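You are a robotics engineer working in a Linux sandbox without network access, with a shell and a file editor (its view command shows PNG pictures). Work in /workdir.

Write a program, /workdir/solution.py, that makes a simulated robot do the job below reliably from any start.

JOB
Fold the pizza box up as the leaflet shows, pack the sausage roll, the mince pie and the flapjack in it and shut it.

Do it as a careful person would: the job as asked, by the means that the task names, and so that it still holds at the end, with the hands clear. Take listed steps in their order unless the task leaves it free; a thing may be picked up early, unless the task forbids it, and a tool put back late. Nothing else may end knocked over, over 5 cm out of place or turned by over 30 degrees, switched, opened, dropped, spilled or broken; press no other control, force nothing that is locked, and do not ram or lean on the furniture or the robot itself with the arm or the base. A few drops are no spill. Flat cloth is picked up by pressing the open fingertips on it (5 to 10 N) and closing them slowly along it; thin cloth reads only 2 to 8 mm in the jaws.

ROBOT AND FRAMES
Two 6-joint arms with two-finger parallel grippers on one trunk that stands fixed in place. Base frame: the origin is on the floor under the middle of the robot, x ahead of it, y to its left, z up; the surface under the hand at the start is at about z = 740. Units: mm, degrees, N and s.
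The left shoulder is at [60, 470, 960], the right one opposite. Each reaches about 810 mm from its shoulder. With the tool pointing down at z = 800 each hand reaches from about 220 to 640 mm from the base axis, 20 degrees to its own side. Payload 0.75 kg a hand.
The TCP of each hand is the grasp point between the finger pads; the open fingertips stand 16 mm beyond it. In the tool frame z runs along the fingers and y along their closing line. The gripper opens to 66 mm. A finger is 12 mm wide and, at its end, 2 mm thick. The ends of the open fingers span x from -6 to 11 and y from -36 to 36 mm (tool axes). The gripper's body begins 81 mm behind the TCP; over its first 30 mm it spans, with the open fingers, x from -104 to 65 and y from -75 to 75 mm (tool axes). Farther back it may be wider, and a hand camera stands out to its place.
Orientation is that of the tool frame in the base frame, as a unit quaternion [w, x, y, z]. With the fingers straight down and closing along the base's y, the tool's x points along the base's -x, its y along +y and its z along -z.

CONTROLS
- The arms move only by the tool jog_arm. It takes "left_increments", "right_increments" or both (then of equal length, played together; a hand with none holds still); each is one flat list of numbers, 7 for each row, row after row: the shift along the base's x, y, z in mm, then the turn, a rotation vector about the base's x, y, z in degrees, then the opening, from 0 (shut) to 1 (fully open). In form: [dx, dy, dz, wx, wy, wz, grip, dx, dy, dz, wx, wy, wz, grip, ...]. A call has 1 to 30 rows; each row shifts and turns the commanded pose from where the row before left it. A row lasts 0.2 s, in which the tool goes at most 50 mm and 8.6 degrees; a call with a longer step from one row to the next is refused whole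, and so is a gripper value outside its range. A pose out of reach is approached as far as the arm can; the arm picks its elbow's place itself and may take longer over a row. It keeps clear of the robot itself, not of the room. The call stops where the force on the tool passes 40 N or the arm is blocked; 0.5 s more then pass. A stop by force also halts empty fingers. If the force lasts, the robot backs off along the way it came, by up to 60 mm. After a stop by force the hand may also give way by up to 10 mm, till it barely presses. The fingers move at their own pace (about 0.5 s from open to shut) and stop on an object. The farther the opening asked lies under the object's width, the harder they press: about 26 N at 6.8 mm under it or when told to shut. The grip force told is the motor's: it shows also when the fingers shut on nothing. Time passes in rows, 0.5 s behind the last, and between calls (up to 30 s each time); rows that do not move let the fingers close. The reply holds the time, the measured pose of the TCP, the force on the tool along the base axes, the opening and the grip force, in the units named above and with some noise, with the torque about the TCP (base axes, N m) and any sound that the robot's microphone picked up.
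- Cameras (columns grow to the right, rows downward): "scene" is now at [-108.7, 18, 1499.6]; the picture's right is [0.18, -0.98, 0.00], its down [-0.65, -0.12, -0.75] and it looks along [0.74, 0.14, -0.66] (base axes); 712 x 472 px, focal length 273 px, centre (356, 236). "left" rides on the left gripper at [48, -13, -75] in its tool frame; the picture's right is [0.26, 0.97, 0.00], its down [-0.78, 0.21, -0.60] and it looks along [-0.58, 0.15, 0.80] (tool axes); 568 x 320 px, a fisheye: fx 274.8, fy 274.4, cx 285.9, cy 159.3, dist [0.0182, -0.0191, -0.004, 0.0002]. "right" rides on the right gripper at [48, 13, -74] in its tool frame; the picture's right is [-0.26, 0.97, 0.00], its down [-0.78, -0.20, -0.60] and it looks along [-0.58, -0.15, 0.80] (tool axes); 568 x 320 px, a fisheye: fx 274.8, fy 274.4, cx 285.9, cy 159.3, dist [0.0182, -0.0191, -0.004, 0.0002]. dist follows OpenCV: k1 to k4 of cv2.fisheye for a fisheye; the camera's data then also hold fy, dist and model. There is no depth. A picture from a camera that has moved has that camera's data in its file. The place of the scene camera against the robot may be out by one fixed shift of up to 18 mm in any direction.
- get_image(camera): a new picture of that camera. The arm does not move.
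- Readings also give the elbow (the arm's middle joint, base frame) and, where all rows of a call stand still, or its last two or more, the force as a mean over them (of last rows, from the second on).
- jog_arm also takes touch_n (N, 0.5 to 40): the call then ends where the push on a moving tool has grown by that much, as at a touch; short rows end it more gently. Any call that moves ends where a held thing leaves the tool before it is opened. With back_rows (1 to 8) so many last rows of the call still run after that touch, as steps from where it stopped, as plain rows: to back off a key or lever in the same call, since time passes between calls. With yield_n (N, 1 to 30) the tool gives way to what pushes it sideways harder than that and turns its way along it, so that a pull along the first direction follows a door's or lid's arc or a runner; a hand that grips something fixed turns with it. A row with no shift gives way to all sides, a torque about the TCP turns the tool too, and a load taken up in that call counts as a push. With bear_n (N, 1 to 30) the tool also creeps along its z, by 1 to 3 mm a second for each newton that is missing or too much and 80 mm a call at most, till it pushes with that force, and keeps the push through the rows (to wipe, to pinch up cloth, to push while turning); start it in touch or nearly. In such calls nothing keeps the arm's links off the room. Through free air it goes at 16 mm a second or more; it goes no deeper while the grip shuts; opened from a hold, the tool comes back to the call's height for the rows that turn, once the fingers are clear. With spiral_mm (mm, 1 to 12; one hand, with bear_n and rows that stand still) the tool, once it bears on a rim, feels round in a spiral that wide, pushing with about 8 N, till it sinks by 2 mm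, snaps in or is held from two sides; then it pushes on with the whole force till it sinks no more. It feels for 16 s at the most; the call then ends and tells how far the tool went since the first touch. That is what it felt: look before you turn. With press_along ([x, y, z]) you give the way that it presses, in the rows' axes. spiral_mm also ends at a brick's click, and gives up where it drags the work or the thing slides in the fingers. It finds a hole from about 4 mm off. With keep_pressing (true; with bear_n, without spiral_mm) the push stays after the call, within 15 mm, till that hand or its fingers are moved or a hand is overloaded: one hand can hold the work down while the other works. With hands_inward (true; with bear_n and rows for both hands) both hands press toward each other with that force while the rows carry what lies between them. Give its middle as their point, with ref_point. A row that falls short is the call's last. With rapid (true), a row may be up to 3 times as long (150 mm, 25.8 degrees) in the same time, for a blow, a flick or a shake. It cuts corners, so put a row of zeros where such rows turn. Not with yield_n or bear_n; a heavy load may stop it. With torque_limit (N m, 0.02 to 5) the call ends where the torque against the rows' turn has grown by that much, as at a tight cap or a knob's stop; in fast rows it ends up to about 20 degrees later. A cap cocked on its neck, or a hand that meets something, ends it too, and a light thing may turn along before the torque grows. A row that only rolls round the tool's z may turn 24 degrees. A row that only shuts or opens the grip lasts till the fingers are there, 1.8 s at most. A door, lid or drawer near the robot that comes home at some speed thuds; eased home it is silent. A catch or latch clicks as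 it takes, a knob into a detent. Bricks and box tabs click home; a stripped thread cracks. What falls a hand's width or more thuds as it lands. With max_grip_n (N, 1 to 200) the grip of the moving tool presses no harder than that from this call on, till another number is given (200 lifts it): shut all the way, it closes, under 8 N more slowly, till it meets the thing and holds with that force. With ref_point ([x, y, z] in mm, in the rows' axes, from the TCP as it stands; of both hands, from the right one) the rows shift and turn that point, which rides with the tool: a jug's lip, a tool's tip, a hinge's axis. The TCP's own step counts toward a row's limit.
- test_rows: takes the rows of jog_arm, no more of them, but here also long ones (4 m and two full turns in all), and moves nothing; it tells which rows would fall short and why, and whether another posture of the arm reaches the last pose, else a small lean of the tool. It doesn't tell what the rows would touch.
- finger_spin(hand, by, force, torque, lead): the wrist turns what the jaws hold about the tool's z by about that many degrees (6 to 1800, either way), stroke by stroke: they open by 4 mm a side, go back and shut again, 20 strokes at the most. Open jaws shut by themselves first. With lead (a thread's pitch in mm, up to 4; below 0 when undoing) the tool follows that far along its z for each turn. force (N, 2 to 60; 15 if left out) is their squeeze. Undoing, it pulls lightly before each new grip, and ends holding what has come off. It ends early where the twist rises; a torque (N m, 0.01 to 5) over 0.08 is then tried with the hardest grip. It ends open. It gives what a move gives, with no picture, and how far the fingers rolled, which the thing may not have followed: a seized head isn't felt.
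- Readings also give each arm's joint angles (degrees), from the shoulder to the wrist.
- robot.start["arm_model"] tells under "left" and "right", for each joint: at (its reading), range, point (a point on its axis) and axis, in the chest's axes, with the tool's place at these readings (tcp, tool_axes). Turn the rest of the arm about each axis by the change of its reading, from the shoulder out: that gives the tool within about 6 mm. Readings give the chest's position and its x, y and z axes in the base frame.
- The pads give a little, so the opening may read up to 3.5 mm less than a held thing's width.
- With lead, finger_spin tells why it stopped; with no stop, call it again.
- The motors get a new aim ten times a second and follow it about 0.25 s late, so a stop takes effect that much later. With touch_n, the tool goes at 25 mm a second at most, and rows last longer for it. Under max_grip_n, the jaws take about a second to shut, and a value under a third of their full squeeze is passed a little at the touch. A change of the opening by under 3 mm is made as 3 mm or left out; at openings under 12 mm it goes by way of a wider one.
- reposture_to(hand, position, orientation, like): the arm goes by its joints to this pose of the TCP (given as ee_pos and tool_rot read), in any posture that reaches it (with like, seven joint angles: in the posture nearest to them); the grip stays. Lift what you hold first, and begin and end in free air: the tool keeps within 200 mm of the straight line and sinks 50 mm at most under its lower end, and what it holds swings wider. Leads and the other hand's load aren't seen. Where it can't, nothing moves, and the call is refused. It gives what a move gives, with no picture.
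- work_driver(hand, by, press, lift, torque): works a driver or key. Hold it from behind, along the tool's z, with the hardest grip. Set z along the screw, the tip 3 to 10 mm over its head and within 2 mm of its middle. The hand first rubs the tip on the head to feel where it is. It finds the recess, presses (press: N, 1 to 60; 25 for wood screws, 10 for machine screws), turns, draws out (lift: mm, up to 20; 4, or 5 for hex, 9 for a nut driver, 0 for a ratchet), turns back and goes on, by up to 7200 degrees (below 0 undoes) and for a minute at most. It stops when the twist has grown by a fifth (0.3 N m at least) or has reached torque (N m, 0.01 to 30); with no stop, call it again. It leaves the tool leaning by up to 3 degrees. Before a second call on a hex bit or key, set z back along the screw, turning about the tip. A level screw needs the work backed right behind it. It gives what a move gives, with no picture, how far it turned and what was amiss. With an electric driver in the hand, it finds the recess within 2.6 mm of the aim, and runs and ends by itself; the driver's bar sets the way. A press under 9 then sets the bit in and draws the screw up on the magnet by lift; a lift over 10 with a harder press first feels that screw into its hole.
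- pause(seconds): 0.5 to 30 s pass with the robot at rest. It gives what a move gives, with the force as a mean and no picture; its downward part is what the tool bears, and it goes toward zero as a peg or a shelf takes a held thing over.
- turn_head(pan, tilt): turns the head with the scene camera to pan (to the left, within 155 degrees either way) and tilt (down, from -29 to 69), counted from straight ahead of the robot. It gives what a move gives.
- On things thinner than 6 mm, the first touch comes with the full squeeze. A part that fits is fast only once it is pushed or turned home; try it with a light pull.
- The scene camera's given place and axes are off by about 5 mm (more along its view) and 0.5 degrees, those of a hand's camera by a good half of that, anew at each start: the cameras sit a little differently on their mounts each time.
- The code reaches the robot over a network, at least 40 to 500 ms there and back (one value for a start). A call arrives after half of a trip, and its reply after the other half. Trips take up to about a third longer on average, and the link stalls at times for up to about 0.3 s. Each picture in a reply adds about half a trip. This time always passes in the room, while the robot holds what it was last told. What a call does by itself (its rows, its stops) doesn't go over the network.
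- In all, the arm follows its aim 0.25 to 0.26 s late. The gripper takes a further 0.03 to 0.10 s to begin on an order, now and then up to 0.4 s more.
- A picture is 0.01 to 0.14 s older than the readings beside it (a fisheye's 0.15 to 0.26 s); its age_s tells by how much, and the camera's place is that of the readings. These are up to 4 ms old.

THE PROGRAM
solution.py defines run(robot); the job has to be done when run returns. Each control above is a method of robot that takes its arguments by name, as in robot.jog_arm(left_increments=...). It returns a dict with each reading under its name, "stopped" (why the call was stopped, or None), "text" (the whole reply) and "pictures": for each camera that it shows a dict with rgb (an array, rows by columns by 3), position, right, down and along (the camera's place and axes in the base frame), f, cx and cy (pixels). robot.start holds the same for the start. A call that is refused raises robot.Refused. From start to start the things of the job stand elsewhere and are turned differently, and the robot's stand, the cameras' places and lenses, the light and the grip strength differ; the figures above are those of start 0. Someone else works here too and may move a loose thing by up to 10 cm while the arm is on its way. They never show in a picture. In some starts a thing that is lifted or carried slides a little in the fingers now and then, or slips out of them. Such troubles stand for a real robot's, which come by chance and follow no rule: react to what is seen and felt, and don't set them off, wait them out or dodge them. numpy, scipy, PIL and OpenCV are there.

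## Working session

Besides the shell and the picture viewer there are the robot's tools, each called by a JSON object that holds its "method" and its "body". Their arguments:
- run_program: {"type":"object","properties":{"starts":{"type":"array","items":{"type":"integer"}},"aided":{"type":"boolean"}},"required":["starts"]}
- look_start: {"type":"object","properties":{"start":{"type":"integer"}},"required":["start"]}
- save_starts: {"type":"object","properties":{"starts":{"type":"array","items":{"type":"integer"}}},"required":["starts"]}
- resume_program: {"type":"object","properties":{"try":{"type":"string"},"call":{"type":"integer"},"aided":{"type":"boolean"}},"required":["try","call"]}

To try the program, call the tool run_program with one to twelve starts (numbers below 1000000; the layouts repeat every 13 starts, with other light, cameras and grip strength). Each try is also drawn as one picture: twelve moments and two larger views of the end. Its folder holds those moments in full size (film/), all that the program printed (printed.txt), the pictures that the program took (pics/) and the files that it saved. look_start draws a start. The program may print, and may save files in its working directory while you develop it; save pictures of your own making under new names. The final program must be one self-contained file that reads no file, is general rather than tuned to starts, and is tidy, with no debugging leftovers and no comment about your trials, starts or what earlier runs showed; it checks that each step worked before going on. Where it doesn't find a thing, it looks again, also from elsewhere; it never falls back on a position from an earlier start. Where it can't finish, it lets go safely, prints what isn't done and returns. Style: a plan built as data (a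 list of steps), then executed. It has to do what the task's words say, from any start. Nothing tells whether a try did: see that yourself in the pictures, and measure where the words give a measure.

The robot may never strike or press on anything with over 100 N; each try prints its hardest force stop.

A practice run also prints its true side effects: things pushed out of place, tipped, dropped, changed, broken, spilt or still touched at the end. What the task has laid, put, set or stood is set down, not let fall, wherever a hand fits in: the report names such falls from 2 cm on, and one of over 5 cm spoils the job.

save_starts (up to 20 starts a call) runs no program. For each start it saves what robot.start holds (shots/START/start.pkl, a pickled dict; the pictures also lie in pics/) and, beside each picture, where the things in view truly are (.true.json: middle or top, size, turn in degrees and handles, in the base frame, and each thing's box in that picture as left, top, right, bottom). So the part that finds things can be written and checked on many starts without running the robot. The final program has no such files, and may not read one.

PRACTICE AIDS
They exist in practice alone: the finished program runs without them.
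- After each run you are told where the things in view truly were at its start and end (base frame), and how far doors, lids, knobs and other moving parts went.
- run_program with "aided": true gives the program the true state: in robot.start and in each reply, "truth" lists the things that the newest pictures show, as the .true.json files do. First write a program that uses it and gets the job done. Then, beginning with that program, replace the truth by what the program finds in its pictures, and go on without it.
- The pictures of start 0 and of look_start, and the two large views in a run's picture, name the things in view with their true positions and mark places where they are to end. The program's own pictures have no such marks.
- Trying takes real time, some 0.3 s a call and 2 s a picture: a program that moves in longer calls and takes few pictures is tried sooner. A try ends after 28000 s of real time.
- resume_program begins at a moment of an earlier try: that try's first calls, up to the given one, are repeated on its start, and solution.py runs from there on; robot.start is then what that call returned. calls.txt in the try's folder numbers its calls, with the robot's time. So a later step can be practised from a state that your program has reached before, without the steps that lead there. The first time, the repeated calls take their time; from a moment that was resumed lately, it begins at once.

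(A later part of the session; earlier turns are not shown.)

```bash
cd /workdir; ls; ls dev runs; cat dev/core.py
```

```text
dev
pics
runs
shots
solution.py
start0
dev:
cal1.py
cal4.pkl
core.py
core_old.py
core_v1.py
dv.py
fit0.py
geo_truth.py
ident.py
ident2.py
kid.py
kid2.py
lg.py
lib0.py
mk.sh
mont.py
prim.py
zoom.py

runs:
002_start0
003_start0
004_start4
005_start4
006_start4
007_start4
008_start4
009_start4
010_start17
010_start4
010_start7
011_start4
012_start4
013_start4
014_start4
015_start4
016_start4
017_start4
018_start4
019_start4
020_start4
021_start4
022_start4
023_start4
024_start4
025_start4
026_start4
027_start4
import numpy as np, pickle, cv2
from scipy.spatial.transform import Rotation as Rot
np.set_printoptions(precision=1,suppress=True,linewidth=170)
HANDS=('left','right')
X,Y,Z=np.eye(3)
SHOULDER={'left':np.array([60.,470,960]),'right':np.array([60.,-470,960])}
SIGN={'left':-1,'right':1}
QLO=np.array([-175,-104,2,-175,-105,-175.]);QHI=np.array([175,70,178,175,126,175.])
def vec(*a): return np.array(a,float)
def unit(a): a=np.asarray(a,float); return a/np.linalg.norm(a)
def rot(axis,deg): return Rot.from_rotvec(unit(axis)*np.radians(deg)).as_matrix()
def rotvec(R): return np.degrees(Rot.from_matrix(R).as_rotvec())
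def from_rotvec(w): return Rot.from_rotvec(np.radians(w)).as_matrix()
def q2R(q): return Rot.from_quat([q[1],q[2],q[3],q[0]]).as_matrix()
def tool(heading,lean=0,roll=0,spin=0):
    "fingers down, camera looking toward heading; lean tips the fingers toward heading, roll toward its left"
    return rot(Z,heading)@rot(X,roll)@rot(Y,-lean)@np.diag([-1.,1,-1])@rot(Z,spin)
def chain(h,q):
    s=SIGN[h];p=SHOULDER[h].copy();R=np.eye(3);P=[];A=[]
    for a,ax,off in zip(q,(s*Z,Y,Y,s*Z,Y,s*Z),((0,0,0),(59.55,0,300),(0,0,200),(0,0,100),(0,0,104.7),(0,0,95.05))):
        P.append(p);A.append(R@ax);R=R@rot(ax,a);p=p+R@np.array(off)
    return p,R,np.array(P),np.array(A)
def fk(h,q): return chain(h,q)[:2]
def jac(h,q):
    p,R,P,A=chain(h,q);return np.vstack([np.cross(A,p-P).T,A.T])
def ik(h,p,R,near=None):
    s=SIGN[h];w=p-199.75*R[:,2]-SHOULDER[h];a1=np.arctan2(w[1],w[0]);r=np.hypot(w[0],w[1]);D=np.hypot(r,w[2])
    L1=np.hypot(59.55,300);L2=300;off=np.arctan2(59.55,300)
    if D>L1+L2: return None
    e=np.arccos((D*D-L1*L1-L2*L2)/(2*L1*L2));q2=np.arctan2(r,w[2])-np.arctan2(L2*np.sin(e),L1+L2*np.cos(e))-off;q3=e+off
    M=(rot(Z,np.degrees(a1))@rot(Y,np.degrees(q2+q3))).T@R
    b=np.arccos(np.clip(M[2,2],-1,1));a=np.arctan2(M[1,2],M[0,2]);c=np.arctan2(M[2,1],-M[2,0])
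    sols=[np.degrees([s*a1,q2,q3,s*a,b,s*c]),np.degrees([s*a1,q2,q3,s*(a+np.pi),-b,s*(c+np.pi)])]
    sols=[(x+180)%360-180 for x in sols]
    if near is None: return sols[0]
    return min(sols,key=lambda x:np.abs(x-near).sum())
def joints(r,h): return np.delete(np.array(r[h+'_joint angles'],float),2)
def pose(r,h): return np.array(r[h+'_ee_pos'],float),q2R(r[h+'_tool_rot'])

import re
MASS=(0,.8,.4,.3,.2,.6)
def gravity(h,q):
    p,R,P,A=chain(h,q);mid=np.vstack([(P[:-1]+P[1:])/2,P[5]])
    return np.array([sum(A[j]@np.cross(mid[k]-P[j],-9.81e-3*MASS[k]*Z) for k in range(j,6)) for j in range(6)])
def lag(h,q,way):
    g=gravity(h,q);sag=vec(0,.17,.16,0,0,0)*g;fr=vec(.17,0,0,.17,.2,.15)+vec(0,.12,.12,0,0,0)*np.abs(g)
    return sag-way*fr
OFF={'left':vec(0.7,2.7,-3.8,-4,3.2,1.7),'right':vec(-1.9,0.6,-1.3,2.4,3.1,-0.7)}
GIVE=vec(.7,.19,.2,.7,.6,.7)
class P:
    "waypoint in the box frame: middle of the fingertips, tool axes, opening in mm, push in N, least rows"
    def __init__(s,tip=None,R=None,w=None,F=None,n=1): s.tip,s.R,s.w,s.F,s.n=tip,R,w,F,n
class Arm:
    def __init__(s,h,r):
        s.h=h;s.off=OFF[h].copy();s.way=np.zeros(6);s.w=r[h+'_width'];s.F=np.zeros(3);s.fix=np.zeros(3)
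        s.read(r);s.resync()
    def resync(s):
        s.turn=s.q.copy();s.way*=0;s.cmd=fk(s.h,s.q-lag(s.h,s.q,s.way));s.aim=s.true();s.F=np.zeros(3)
    def read(s,r):
        j=joints(r,s.h);q=ik(s.h,*pose(r,s.h),j);s.q=j if q is None else q
    def true(s):
        p,R=fk(s.h,s.q+s.off);return p+16*R[:,2]+s.fix,R
    def command(s,tip,R,F):
        q=ik(s.h,tip-s.fix-16*R[:,2],R,s.turn+s.off)
        if q is None: raise SystemExit('UNREACHABLE %s %s'%(s.h,tip))
        _,_,Pj,A=chain(s.h,q);push=GIVE*(np.cross(A,tip-Pj)@F)/1000
        q=q-s.off;d=q-s.turn;mv=np.abs(d)>.08
        s.turn[mv]=q[mv];s.way[mv]=np.sign(d[mv])
        qc=q-lag(s.h,q,s.way)+push
        if (qc<QLO).any() or (qc>QHI).any(): print('  JOINT LIMIT',s.h,qc)
        return fk(s.h,qc)
class Bot:
    def __init__(s,robot):
        s.r=robot;s.last=robot.start;s.log=[];s.pics={};s.n=0;s.truth={}
        s.arm={h:Arm(h,s.last) for h in HANDS}
        s.note(s.last,'start',{});s.refresh()
    def note(s,r,name,kw):
        for t in r.get('truth',[]): s.truth[t['name']]=dict(t,t=s.n)
        s.log.append(dict(name=name,kw=kw,r=r,cmd={h:a.cmd for h,a in s.arm.items()},aim={h:a.aim for h,a in s.arm.items()}))
    def call(s,name,**kw):
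        r=getattr(s.r,name)(**kw);s.n+=1
        if 'left_ee_pos' in r:
            s.last=r
            for a in s.arm.values(): a.read(r)
        s.note(r,name,kw);return r
    def pic(s,cam,name=None):
        r=s.call('get_image',camera=cam);p=dict(r['pictures'][cam]);p['read']={k:v for k,v in s.last.items() if k not in('pictures','truth','text')};p['cam']=cam;p['truth']=dict(s.truth)
        s.pics['%03d_%s'%(s.n,name or cam)]=p;return p
    def sync(s,h,tip,R):
        a=s.arm[h];a.aim=(s.c+s.B@vec(*tip),s.B@R);a.F=np.zeros(3);a.cmd=a.command(*a.aim,a.F);q=Rot.from_matrix(a.cmd[1]).as_quat()
        s.call('reposture_to',hand=h,position=[float(x) for x in a.cmd[0]],orientation=[float(x) for x in (q[3],*q[:3])])
    def refresh(s):
        c,th=s.boxnow();s.c=vec(*c[:2],740);s.th=th;s.B=rot(Z,s.th)
    def boxnow(s):
        b=s.truth['pizza box'];c=vec(*b['centre']);y=b['yaw']%360-180
        for t in s.truth.values():
            if t['t']==b['t'] and t['name'] in('pizza box front wall','pizza box back wall'):
                y2=np.degrees(np.arctan2(t['axis'][1],t['axis'][0]));y=(y+y+((y2-y+90)%180-90))/2;break
        return c,y
    def rows(s,h,path,step,astep):
        a=s.arm[h];p0,R0=a.aim;w0=a.w;F0=a.F;out=[]
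        for wp in path:
            R=R0 if wp.R is None else s.B@wp.R;p=p0 if wp.tip is None else s.c+s.B@vec(*wp.tip);w=w0 if wp.w is None else wp.w;F=F0 if wp.F is None else s.B@vec(*wp.F)
            t=rotvec(R@R0.T);d=p-p0
            n=max(wp.n,int(np.ceil(max((np.linalg.norm(d)+3*np.linalg.norm(F-F0))/step,np.linalg.norm(t)/astep))))
            for k in np.arange(1,n+1)/n: out.append((p0+d*k,from_rotvec(t*k)@R0,F0+(F-F0)*k,w0+(w-w0)*k))
            p0,R0,w0,F0=p,R,w,F
        return out
    def go(s,left=None,right=None,step=30,astep=6,tag=None,**kw):
        paths={h:s.rows(h,p if isinstance(p,list) else [p],step,astep) for h,p in (('left',left),('right',right)) if p is not None}
        n=max(map(len,paths.values()));stopped=None
        for h in paths: paths[h]+=[paths[h][-1]]*(n-len(paths[h]))
        for i in range(0,n,30):
            args={}
            for h,path in paths.items():
                a=s.arm[h];flat=[]
                for p,R,F,w in path[i:i+30]:
                    c=a.command(p,R,F);flat+=[*(c[0]-a.cmd[0]),*rotvec(c[1]@a.cmd[1].T),min(1,max(0,w/66))];a.cmd=c;a.aim=(p,R);a.w=w;a.F=F
                args[h+'_increments']=[float(x) for x in flat]
            r=s.call('jog_arm',**args,**kw);stopped=r['stopped']
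            extra=[l for l in r['text'].split('\n') if not l.startswith(('t:','left_','right_','chest','head pan','left joints allow','right joints allow','stops so far')) and l.strip()]
            if extra and 'as much as was asked' not in extra[0]: print('  #%d'%s.n,' / '.join(extra)[:300])
            if stopped or any('short' in e for e in extra):
                for h in paths: s.arm[h].resync()
                break
        if tag is not None:
            for h in paths: s.show(h,tag)
        return stopped
    def tip(s,h):
        p,R=s.arm[h].true();return s.B.T@(p-s.c),s.B.T@R
    def aim(s,h):
        p,R=s.arm[h].aim;return s.B.T@(p-s.c),s.B.T@R
    def show(s,h,tag=''):
        t,R=s.tip(h);r=s.last
        print('#%d'%s.n,tag,h[0],t,'e',t-s.aim(h)[0],'F',(s.B.T@vec(*r[h+'_force'])).round().astype(int),'w',r[h+'_width'],r[h+'_grasp_force'],s.angles())
    def now(s,name): return s.truth['pizza box '+name]['now']
    def angles(s):
        b=s.truth['pizza box'];t=b['t'];c,y=s.boxnow();d=s.B.T@(c-s.c)
        return 'box %.0f,%.0f,%.0f %+.0f° t%s '%(*d,y-s.th,b.get('tilt'))+' '.join('%s=%.0f'%(''.join(w[0] for w in n[10:].split()),v['now']) for n,v in sorted(s.truth.items()) if 'now' in v and v['t']==t and abs(v['now'])>=1)
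    def land(s,h,tip,R,w=None,F=6,tag=None):
        tip=vec(*tip);a=s.arm[h]
        s.go(**{h:[P(tip+40*Z,R,w,O),P(tip+8*Z,n=2),P(tip,n=2),P(F=(0,0,-F),n=2)]},tag=tag)
        dz=tip[2]-s.tip(h)[0][2];a.fix[2]+=dz;a.turn=ik(h,a.aim[0]-a.fix-16*a.aim[1][:,2],a.aim[1],a.turn+a.off)-a.off
        return dz
    def save(s):
        for e in s.log: e['r']={k:v for k,v in e['r'].items() if k!='pictures'}
        pickle.dump(dict(log=s.log,pics=s.pics),open('out.pkl','wb'))
O=(0,0,0)
def at(tip,R,toward,w=66):
    "middle of the fingertips when the finger on the side toward is at tip"
    return vec(*tip)-np.sign(R[:,1]@toward)*w/2*R[:,1]
def cs(a): return np.cos(np.radians(a)),np.sin(np.radians(a))
def run(robot):
    b=Bot(robot)
    try: exp(b)
    except SystemExit as e: print('EXIT',e)
    finally: b.save()
```

```bash
cd /workdir; cat dev/prim.py; cat dev/mk.sh; cat dev/mont.py; cat dev/dv.py; tail -40 solution.py
```

```text
def drag(b,h,u,v,R,d):
    b.land(h,(u,v,6),R,20,12);d=vec(*d,0)
    b.go(**{h:[P(F=unit(d)*6-12*Z,n=2),P(vec(u,v,6)+d,n=6),P(F=(0,0,-12),n=2),P(F=O,n=2),P(vec(u,v,80)+d)]});b.refresh()
def share(b,h,out):
    F=vec(*b.last[h+'_force']);T=vec(*b.last[h+'_ft_torque'])-np.cross(.016*b.arm[h].true()[1][:,2],F)
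    return -T@np.cross(b.B@out,Z)/(.033*max(F[2],10))
def low(R): return 6*abs(R[2,0])
def crack(b,h,edge,out,R0,N=16,top=35):
    "edge: point on the flap's edge; out: outward direction; R: level tool with the closing line along out"
    ax=np.cross(out,Z);r=-4.5;mid=vec(*edge)-out*28+Z*(2.5+low(R0))
    b.land(h,mid,rot(ax,r)@R0,66,12);b.go(**{h:P(F=(0,0,-22),n=2)});sh=[share(b,h,out)]
    while sh[-1]<.6 and r<3:
        r+=.7;b.go(**{h:P(R=rot(ax,r)@R0)});sh.append(share(b,h,out))
    R=rot(ax,r)@R0;print('level',r,np.round(sh,1))
    b.go(**{h:[P(mid-out*3,w=40,F=(0,0,-24)),P(n=4)]},max_grip_n=N,tag='pinch')
    w=b.last[h+'_width'];piv=mid-out*33
    b.go(**{h:[P(piv+rot(ax,a)@out*w/2,rot(ax,a)@R) for a in range(5,top+1,5)]},tag='roll')
    b.go(**{h:[P(w=66,F=(0,0,-8),n=2),P(F=O,n=2),P(mid+out*10+60*Z,R)]},max_grip_n=200);print(b.angles());b.refresh()
def side(b,s,holds=1):
    h='right';v=-45;out=s*X;name='left side' if s>0 else 'right side'
    for _ in range(3):
        if b.now(name)<8: crack(b,h,(s*126.4,v,0),out,tool(90,10 if s<0 else 25))
    b.land('left',(-s*20,55,6),tool(-80,40),20,20)
    nrm=lambda a:-out*cs(a)[1]+Z*cs(a)[0];R=tool(90,15 if s<0 else 30,18*s)
    def arc(a,r,f=0): return P(at(out*(81.4+r*cs(a)[0])+vec(0,v,1.5+r*cs(a)[1])-2*nrm(a),R,out),R,66,f*nrm(a))
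    T=lambda r,z:at(out*(81.4+r)+vec(0,v,z+low(R)),R,out)
    print('dz',b.land(h,T(54,0),R,66,5))
    b.go(right=[P(F=O),P(T(54,4),n=2),P(T(44,4),n=2),P(T(31,5),n=2)],tag='under')
    A=np.arange(17,151,7);f=lambda a:min(1,(a-10)/35)*8
    b.go(right=[arc(a,30,f(a)) for a in A],left=[P(F=(s*f(a)*cs(a)[1]*.8,0,-20)) for a in A],tag='crease')
    for _ in range(holds): b.call('pause',seconds=30);print(b.angles())
    A=np.arange(140,50,-10);g=lambda a:max(0,7-(150-a)/9)
    b.go(right=[arc(a,30,g(a)) for a in A]+[arc(55,40),arc(75,110)],left=[P(F=(s*g(a)*cs(a)[1]*.8,0,-20)) for a in A]+[P(F=O,n=2),P((0,120,110))]);print('   back',b.angles());b.refresh()
def home(b):
    b.sync('right',(-20,-200,180),tool(80,10));b.sync('left',(0,200,180),tool(-80,30))
#!/bin/bash
cat /workdir/dev/core.py /workdir/dev/prim.py - > /workdir/solution.py
import sys,pickle,glob,numpy as np,cv2
from PIL import Image
run=sorted(glob.glob('/workdir/runs/*'))[-1] if len(sys.argv)<2 or sys.argv[1]=='-' else glob.glob('/workdir/runs/%s*'%sys.argv[1])[0]
o=pickle.load(open(run+'/out.pkl','rb'));ims=[]
sel=sys.argv[2].split(',') if len(sys.argv)>2 else None
sys.path.insert(0,'/workdir/dev');from dv import project
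for k,p in o['pics'].items():
    if sel and not any(s in k for s in sel): continue
    im=p['rgb']
    if p['cam']=='scene':
        c=np.array(p['truth']['pizza box']['centre'])+[0,-40,30] if 'pizza box' in p.get('truth',{}) else np.array([400,-60,770.])
        u,v=project(p,c);w=p['f']*.34;M=np.array([[w/284,0,u-w],[0,w/284,v-w*160/284]])
        im=cv2.warpAffine(im,M,(568,320),flags=cv2.INTER_CUBIC|cv2.WARP_INVERSE_MAP)
    else: im=im[::-1,::-1].copy()
    cv2.putText(im,k,(4,16),0,.55,(0,255,0),2);ims.append(im)
while len(ims)%3: ims.append(0*ims[0])
m=Image.fromarray(np.vstack([np.hstack(ims[i:i+3]) for i in range(0,len(ims),3)]))
s=float(sys.argv[3]) if len(sys.argv)>3 else .75
m.resize((int(m.width*s),int(m.height*s)),Image.LANCZOS).save('/workdir/pics/m.png');print(run,len(ims))
import json,pickle,numpy as np,cv2
from PIL import Image
from scipy.spatial.transform import Rotation as Rot
np.set_printoptions(precision=2,suppress=True,linewidth=160)
def project(p,X):
    d=X-p['position']; x=d@p['right'];y=d@p['down'];z=d@p['along']
    if p.get('model')=='fisheye':
        r=np.hypot(x,y)+1e-9; th=np.arctan2(r,z);k=p['dist'];t2=th*th
        s=th*(1+t2*(k[0]+t2*(k[1]+t2*(k[2]+t2*k[3]))))/r
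        return np.stack([p['cx']+p['f']*x*s,p['cy']+p['fy']*y*s],-1)
    return np.stack([p['cx']+p['f']*x/z,p['cy']+p['f']*y/z],-1)
def truth(i):
    t={}
    for c in ['scene','left','right']:
        for th in json.load(open(f'/workdir/shots/{i}/pics/000_{c}.true.json'))['things']: t[th['name']]=th
    return t
def boxpose(t):
    b=t['pizza box']; c=np.array(b['centre']);y=np.radians(b['yaw']-180);num=0;den=0
    for n,th in t.items():
        if 'pivot' in th and 'ear' not in n and 'wing' not in n:
            d=(np.array(th['pivot'])-c)[:2]; a=np.arctan2(d[1],d[0])-y; a=(a+np.pi/4)%(np.pi/2)-np.pi/4
            num+=a*(d@d);den+=d@d
    return c,y+num/den
def rectify(p,c,y,ur=(-150,150),vr=(-350,200),s=2,z=743):
    v,u=np.meshgrid(np.arange(vr[1],vr[0],-1/s),np.arange(ur[1],ur[0],-1/s))
    X=np.stack([c[0]+u*np.cos(y)-v*np.sin(y),c[1]+u*np.sin(y)+v*np.cos(y),0*u+z],-1)
    q=project(p,X).astype(np.float32)
    return cv2.remap(p['rgb'],q[...,0],q[...,1],cv2.INTER_CUBIC)
    finally: b.save()
def drag(b,h,u,v,R,d):
    b.land(h,(u,v,6),R,20,12);d=vec(*d,0)
    b.go(**{h:[P(F=unit(d)*6-12*Z,n=2),P(vec(u,v,6)+d,n=6),P(F=(0,0,-12),n=2),P(F=O,n=2),P(vec(u,v,80)+d)]});b.refresh()
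def share(b,h,out):
    F=vec(*b.last[h+'_force']);T=vec(*b.last[h+'_ft_torque'])-np.cross(.016*b.arm[h].true()[1][:,2],F)
    return -T@np.cross(b.B@out,Z)/(.033*max(F[2],10))
def low(R): return 6*abs(R[2,0])
def crack(b,h,edge,out,R0,N=16,top=35):
    "edge: point on the flap's edge; out: outward direction; R: level tool with the closing line along out"
    ax=np.cross(out,Z);r=-4.5;mid=vec(*edge)-out*28+Z*(2.5+low(R0))
    b.land(h,mid,rot(ax,r)@R0,66,12);b.go(**{h:P(F=(0,0,-22),n=2)});sh=[share(b,h,out)]
    while sh[-1]<.6 and r<3:
        r+=.7;b.go(**{h:P(R=rot(ax,r)@R0)});sh.append(share(b,h,out))
    R=rot(ax,r)@R0;print('level',r,np.round(sh,1))
    b.go(**{h:[P(mid-out*3,w=40,F=(0,0,-24)),P(n=4)]},max_grip_n=N,tag='pinch')
    w=b.last[h+'_width'];piv=mid-out*33
    b.go(**{h:[P(piv+rot(ax,a)@out*w/2,rot(ax,a)@R) for a in range(5,top+1,5)]},tag='roll')
    b.go(**{h:[P(w=66,F=(0,0,-8),n=2),P(F=O,n=2),P(mid+out*10+60*Z,R)]},max_grip_n=200);print(b.angles());b.refresh()
def side(b,s,holds=1):
    h='right';v=-45;out=s*X;name='left side' if s>0 else 'right side'
    for _ in range(3):
        if b.now(name)<8: crack(b,h,(s*126.4,v,0),out,tool(90,10 if s<0 else 25))
    b.land('left',(-s*20,55,6),tool(-80,40),20,20)
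    nrm=lambda a:-out*cs(a)[1]+Z*cs(a)[0];R=tool(90,15 if s<0 else 30,18*s)
    def arc(a,r,f=0): return P(at(out*(81.4+r*cs(a)[0])+vec(0,v,1.5+r*cs(a)[1])-2*nrm(a),R,out),R,66,f*nrm(a))
    T=lambda r,z:at(out*(81.4+r)+vec(0,v,z+low(R)),R,out)
    print('dz',b.land(h,T(54,0),R,66,5))
    b.go(right=[P(F=O),P(T(54,4),n=2),P(T(44,4),n=2),P(T(31,5),n=2)],tag='under')
    A=np.arange(17,151,7);f=lambda a:min(1,(a-10)/35)*8
    b.go(right=[arc(a,30,f(a)) for a in A],left=[P(F=(s*f(a)*cs(a)[1]*.8,0,-20)) for a in A],tag='crease')
    for _ in range(holds): b.call('pause',seconds=30);print(b.angles())
    A=np.arange(140,50,-10);g=lambda a:max(0,7-(150-a)/9)
    b.go(right=[arc(a,30,g(a)) for a in A]+[arc(55,40),arc(75,110)],left=[P(F=(s*g(a)*cs(a)[1]*.8,0,-20)) for a in A]+[P(F=O,n=2),P((0,120,110))]);print('   back',b.angles());b.refresh()
def home(b):
    b.sync('right',(-20,-200,180),tool(80,10));b.sync('left',(0,200,180),tool(-80,30))
def exp(b):
    home(b)
    drag(b,'left',-10,40,tool(-75,35),(15,-38));b.go(left=P((10,140,100)))
    side(b,-1,6);side(b,1,1);b.pic('scene');print('MARK',b.n,b.c,b.th)
```

View /workdir/start0/pics/000_scene.png

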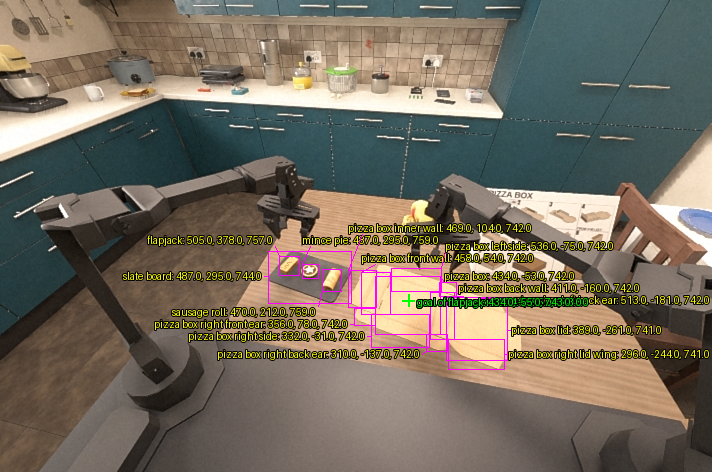

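```bash
cd /workdir; ls pics start0 start0/pics runs/027_start4 runs/027_start4/*/ | head -120; cat shots/4/pics/000_scene.true.json | head -c 6000
```

```text
pics:
all_scene.png
blank2.png
leaf.png
leaf2.png
m.png
mosaic.png
rect.png

runs/027_start4:
calls.txt
film
film.png
out.pkl
pics
printed.txt
solution.py

runs/027_start4/film/:
00_0s.png
01_13s.png
02_18s.png
03_28s.png
04_68s.png
05_129s.png
06_160s.png
07_221s.png
08_246s.png
09_275s.png
10_312s.png
11_317s.png

runs/027_start4/pics/:
000_left.json
000_left.png
000_right.json
000_right.png
000_scene.json
000_scene.png
080_scene.json
080_scene.png

start0:
pics

start0/pics:
000_left.json
000_left.png
000_right.json
000_right.png
000_scene.json
000_scene.png
{"time_s": 0.0, "things": [{"name": "pizza box", "centre": [397.0, -62.0, 742.0], "size": [163.0, 173.0, 3.0], "yaw": 180.0, "tilt": 0, "foot_top_z": [740.0, 743.0], "box": [380, 240, 450, 301]}, {"name": "sausage roll", "centre": [317.0, 378.0, 759.0], "size": [80.0, 38.0, 22.0], "yaw": -167.0, "tilt": 0, "foot_top_z": [748.0, 770.0], "box": [239, 251, 258, 280]}, {"name": "pizza box inside", "top": [397.0, -63.0, 743.0], "size": [136.0, 136.0], "yaw": 180.0}, {"name": "mince pie", "centre": [330.0, 294.0, 759.0], "size": [55.0, 55.0, 22.0], "yaw": -171.0, "tilt": 0, "foot_top_z": [748.0, 770.0], "box": [269, 255, 291, 275]}, {"name": "flapjack", "centre": [343.0, 210.0, 757.0], "size": [70.0, 36.0, 19.0], "yaw": -176.0, "tilt": 0, "foot_top_z": [748.0, 767.0], "box": [303, 254, 322, 280]}, {"name": "pizza box right front ear", "centre": [294.0, 51.0, 742.0], "handles": [[298.0, 73.0, 742.0]], "moves": "turns", "axis": [1.0, -0.01, 0.0], "pivot": [293.0, 22.0, 742.0], "now": 0.0, "shut_open": [90.0, 0.0], "box": [357, 287, 381, 305]}, {"name": "pizza box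 right side", "centre": [293.0, -61.0, 742.0], "moves": "turns", "axis": [0.01, 1.0, 0.0], "pivot": [316.0, -61.0, 742.0], "now": -0.0, "shut_open": [90.0, 0.0], "box": [379, 289, 448, 317]}, {"name": "pizza box front wall", "centre": [398.0, 48.0, 742.0], "moves": "turns", "axis": [1.0, -0.01, 0.0], "pivot": [398.0, 25.0, 742.0], "now": -0.0, "shut_open": [90.0, 0.0], "box": [362, 238, 388, 290]}, {"name": "pizza box wall top", "centre": [398.0, 74.0, 742.0], "moves": "turns", "axis": [1.0, -0.01, 0.0], "pivot": [398.0, 70.0, 742.0], "now": 0.0, "shut_open": [90.0, 0.0], "box": [361, 238, 372, 286]}, {"name": "pizza box inner wall", "centre": [398.0, 99.0, 742.0], "handles": [[398.0, 113.0, 742.0]], "moves": "turns", "axis": [1.0, -0.01, 0.0], "pivot": [398.0, 77.0, 742.0], "now": 0.0, "shut_open": [90.0, 0.0], "box": [344, 237, 370, 285]}, {"name": "slate board", "centre": [330.0, 294.0, 744.0], "size": [160.0, 260.0, 8.0], "yaw": -171.0, "tilt": 0, "foot_top_z": [740.0, 748.0], "box": [226, 244, 332, 297]}, {"name": "pizza box right back ear", "centre": [293.0, -170.0, 742.0], "handles": [[297.0, -189.0, 742.0]], "moves": "turns", "axis": [-1.0, 0.01, 0.0], "pivot": [292.0, -144.0, 742.0], "now": -0.0, "shut_open": [90.0, 0.0], "box": [448, 301, 470, 318]}, {"name": "pizza box back wall", "centre": [397.0, -171.0, 742.0], "moves": "turns", "axis": [-1.0, 0.01, 0.0], "pivot": [397.0, -148.0, 742.0], "now": -0.0, "shut_open": [90.0, 0.0], "box": [449, 249, 468, 304]}, {"name": "pizza box left front ear", "centre": [502.0, 49.0, 742.0], "handles": [[493.0, 72.0, 742.0]], "moves": "turns", "axis": [1.0, -0.01, 0.0], "pivot": [503.0, 21.0, 742.0], "now": 0.0, "shut_open": [90.0, 0.0], "box": [369, 227, 391, 240]}, {"name": "pizza box left side", "centre": [501.0, -62.0, 742.0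], "moves": "turns", "axis": [-0.01, -1.0, 0.0], "pivot": [479.0, -62.0, 742.0], "now": -0.0, "shut_open": [90.0, 0.0], "box": [389, 229, 449, 249]}, {"name": "pizza box left back ear", "centre": [501.0, -171.0, 742.0], "handles": [[491.0, -190.0, 742.0]], "moves": "turns", "axis": [-1.0, 0.01, 0.0], "pivot": [502.0, -146.0, 742.0], "now": -0.0, "shut_open": [90.0, 0.0], "box": [448, 237, 467, 251]}]}
```

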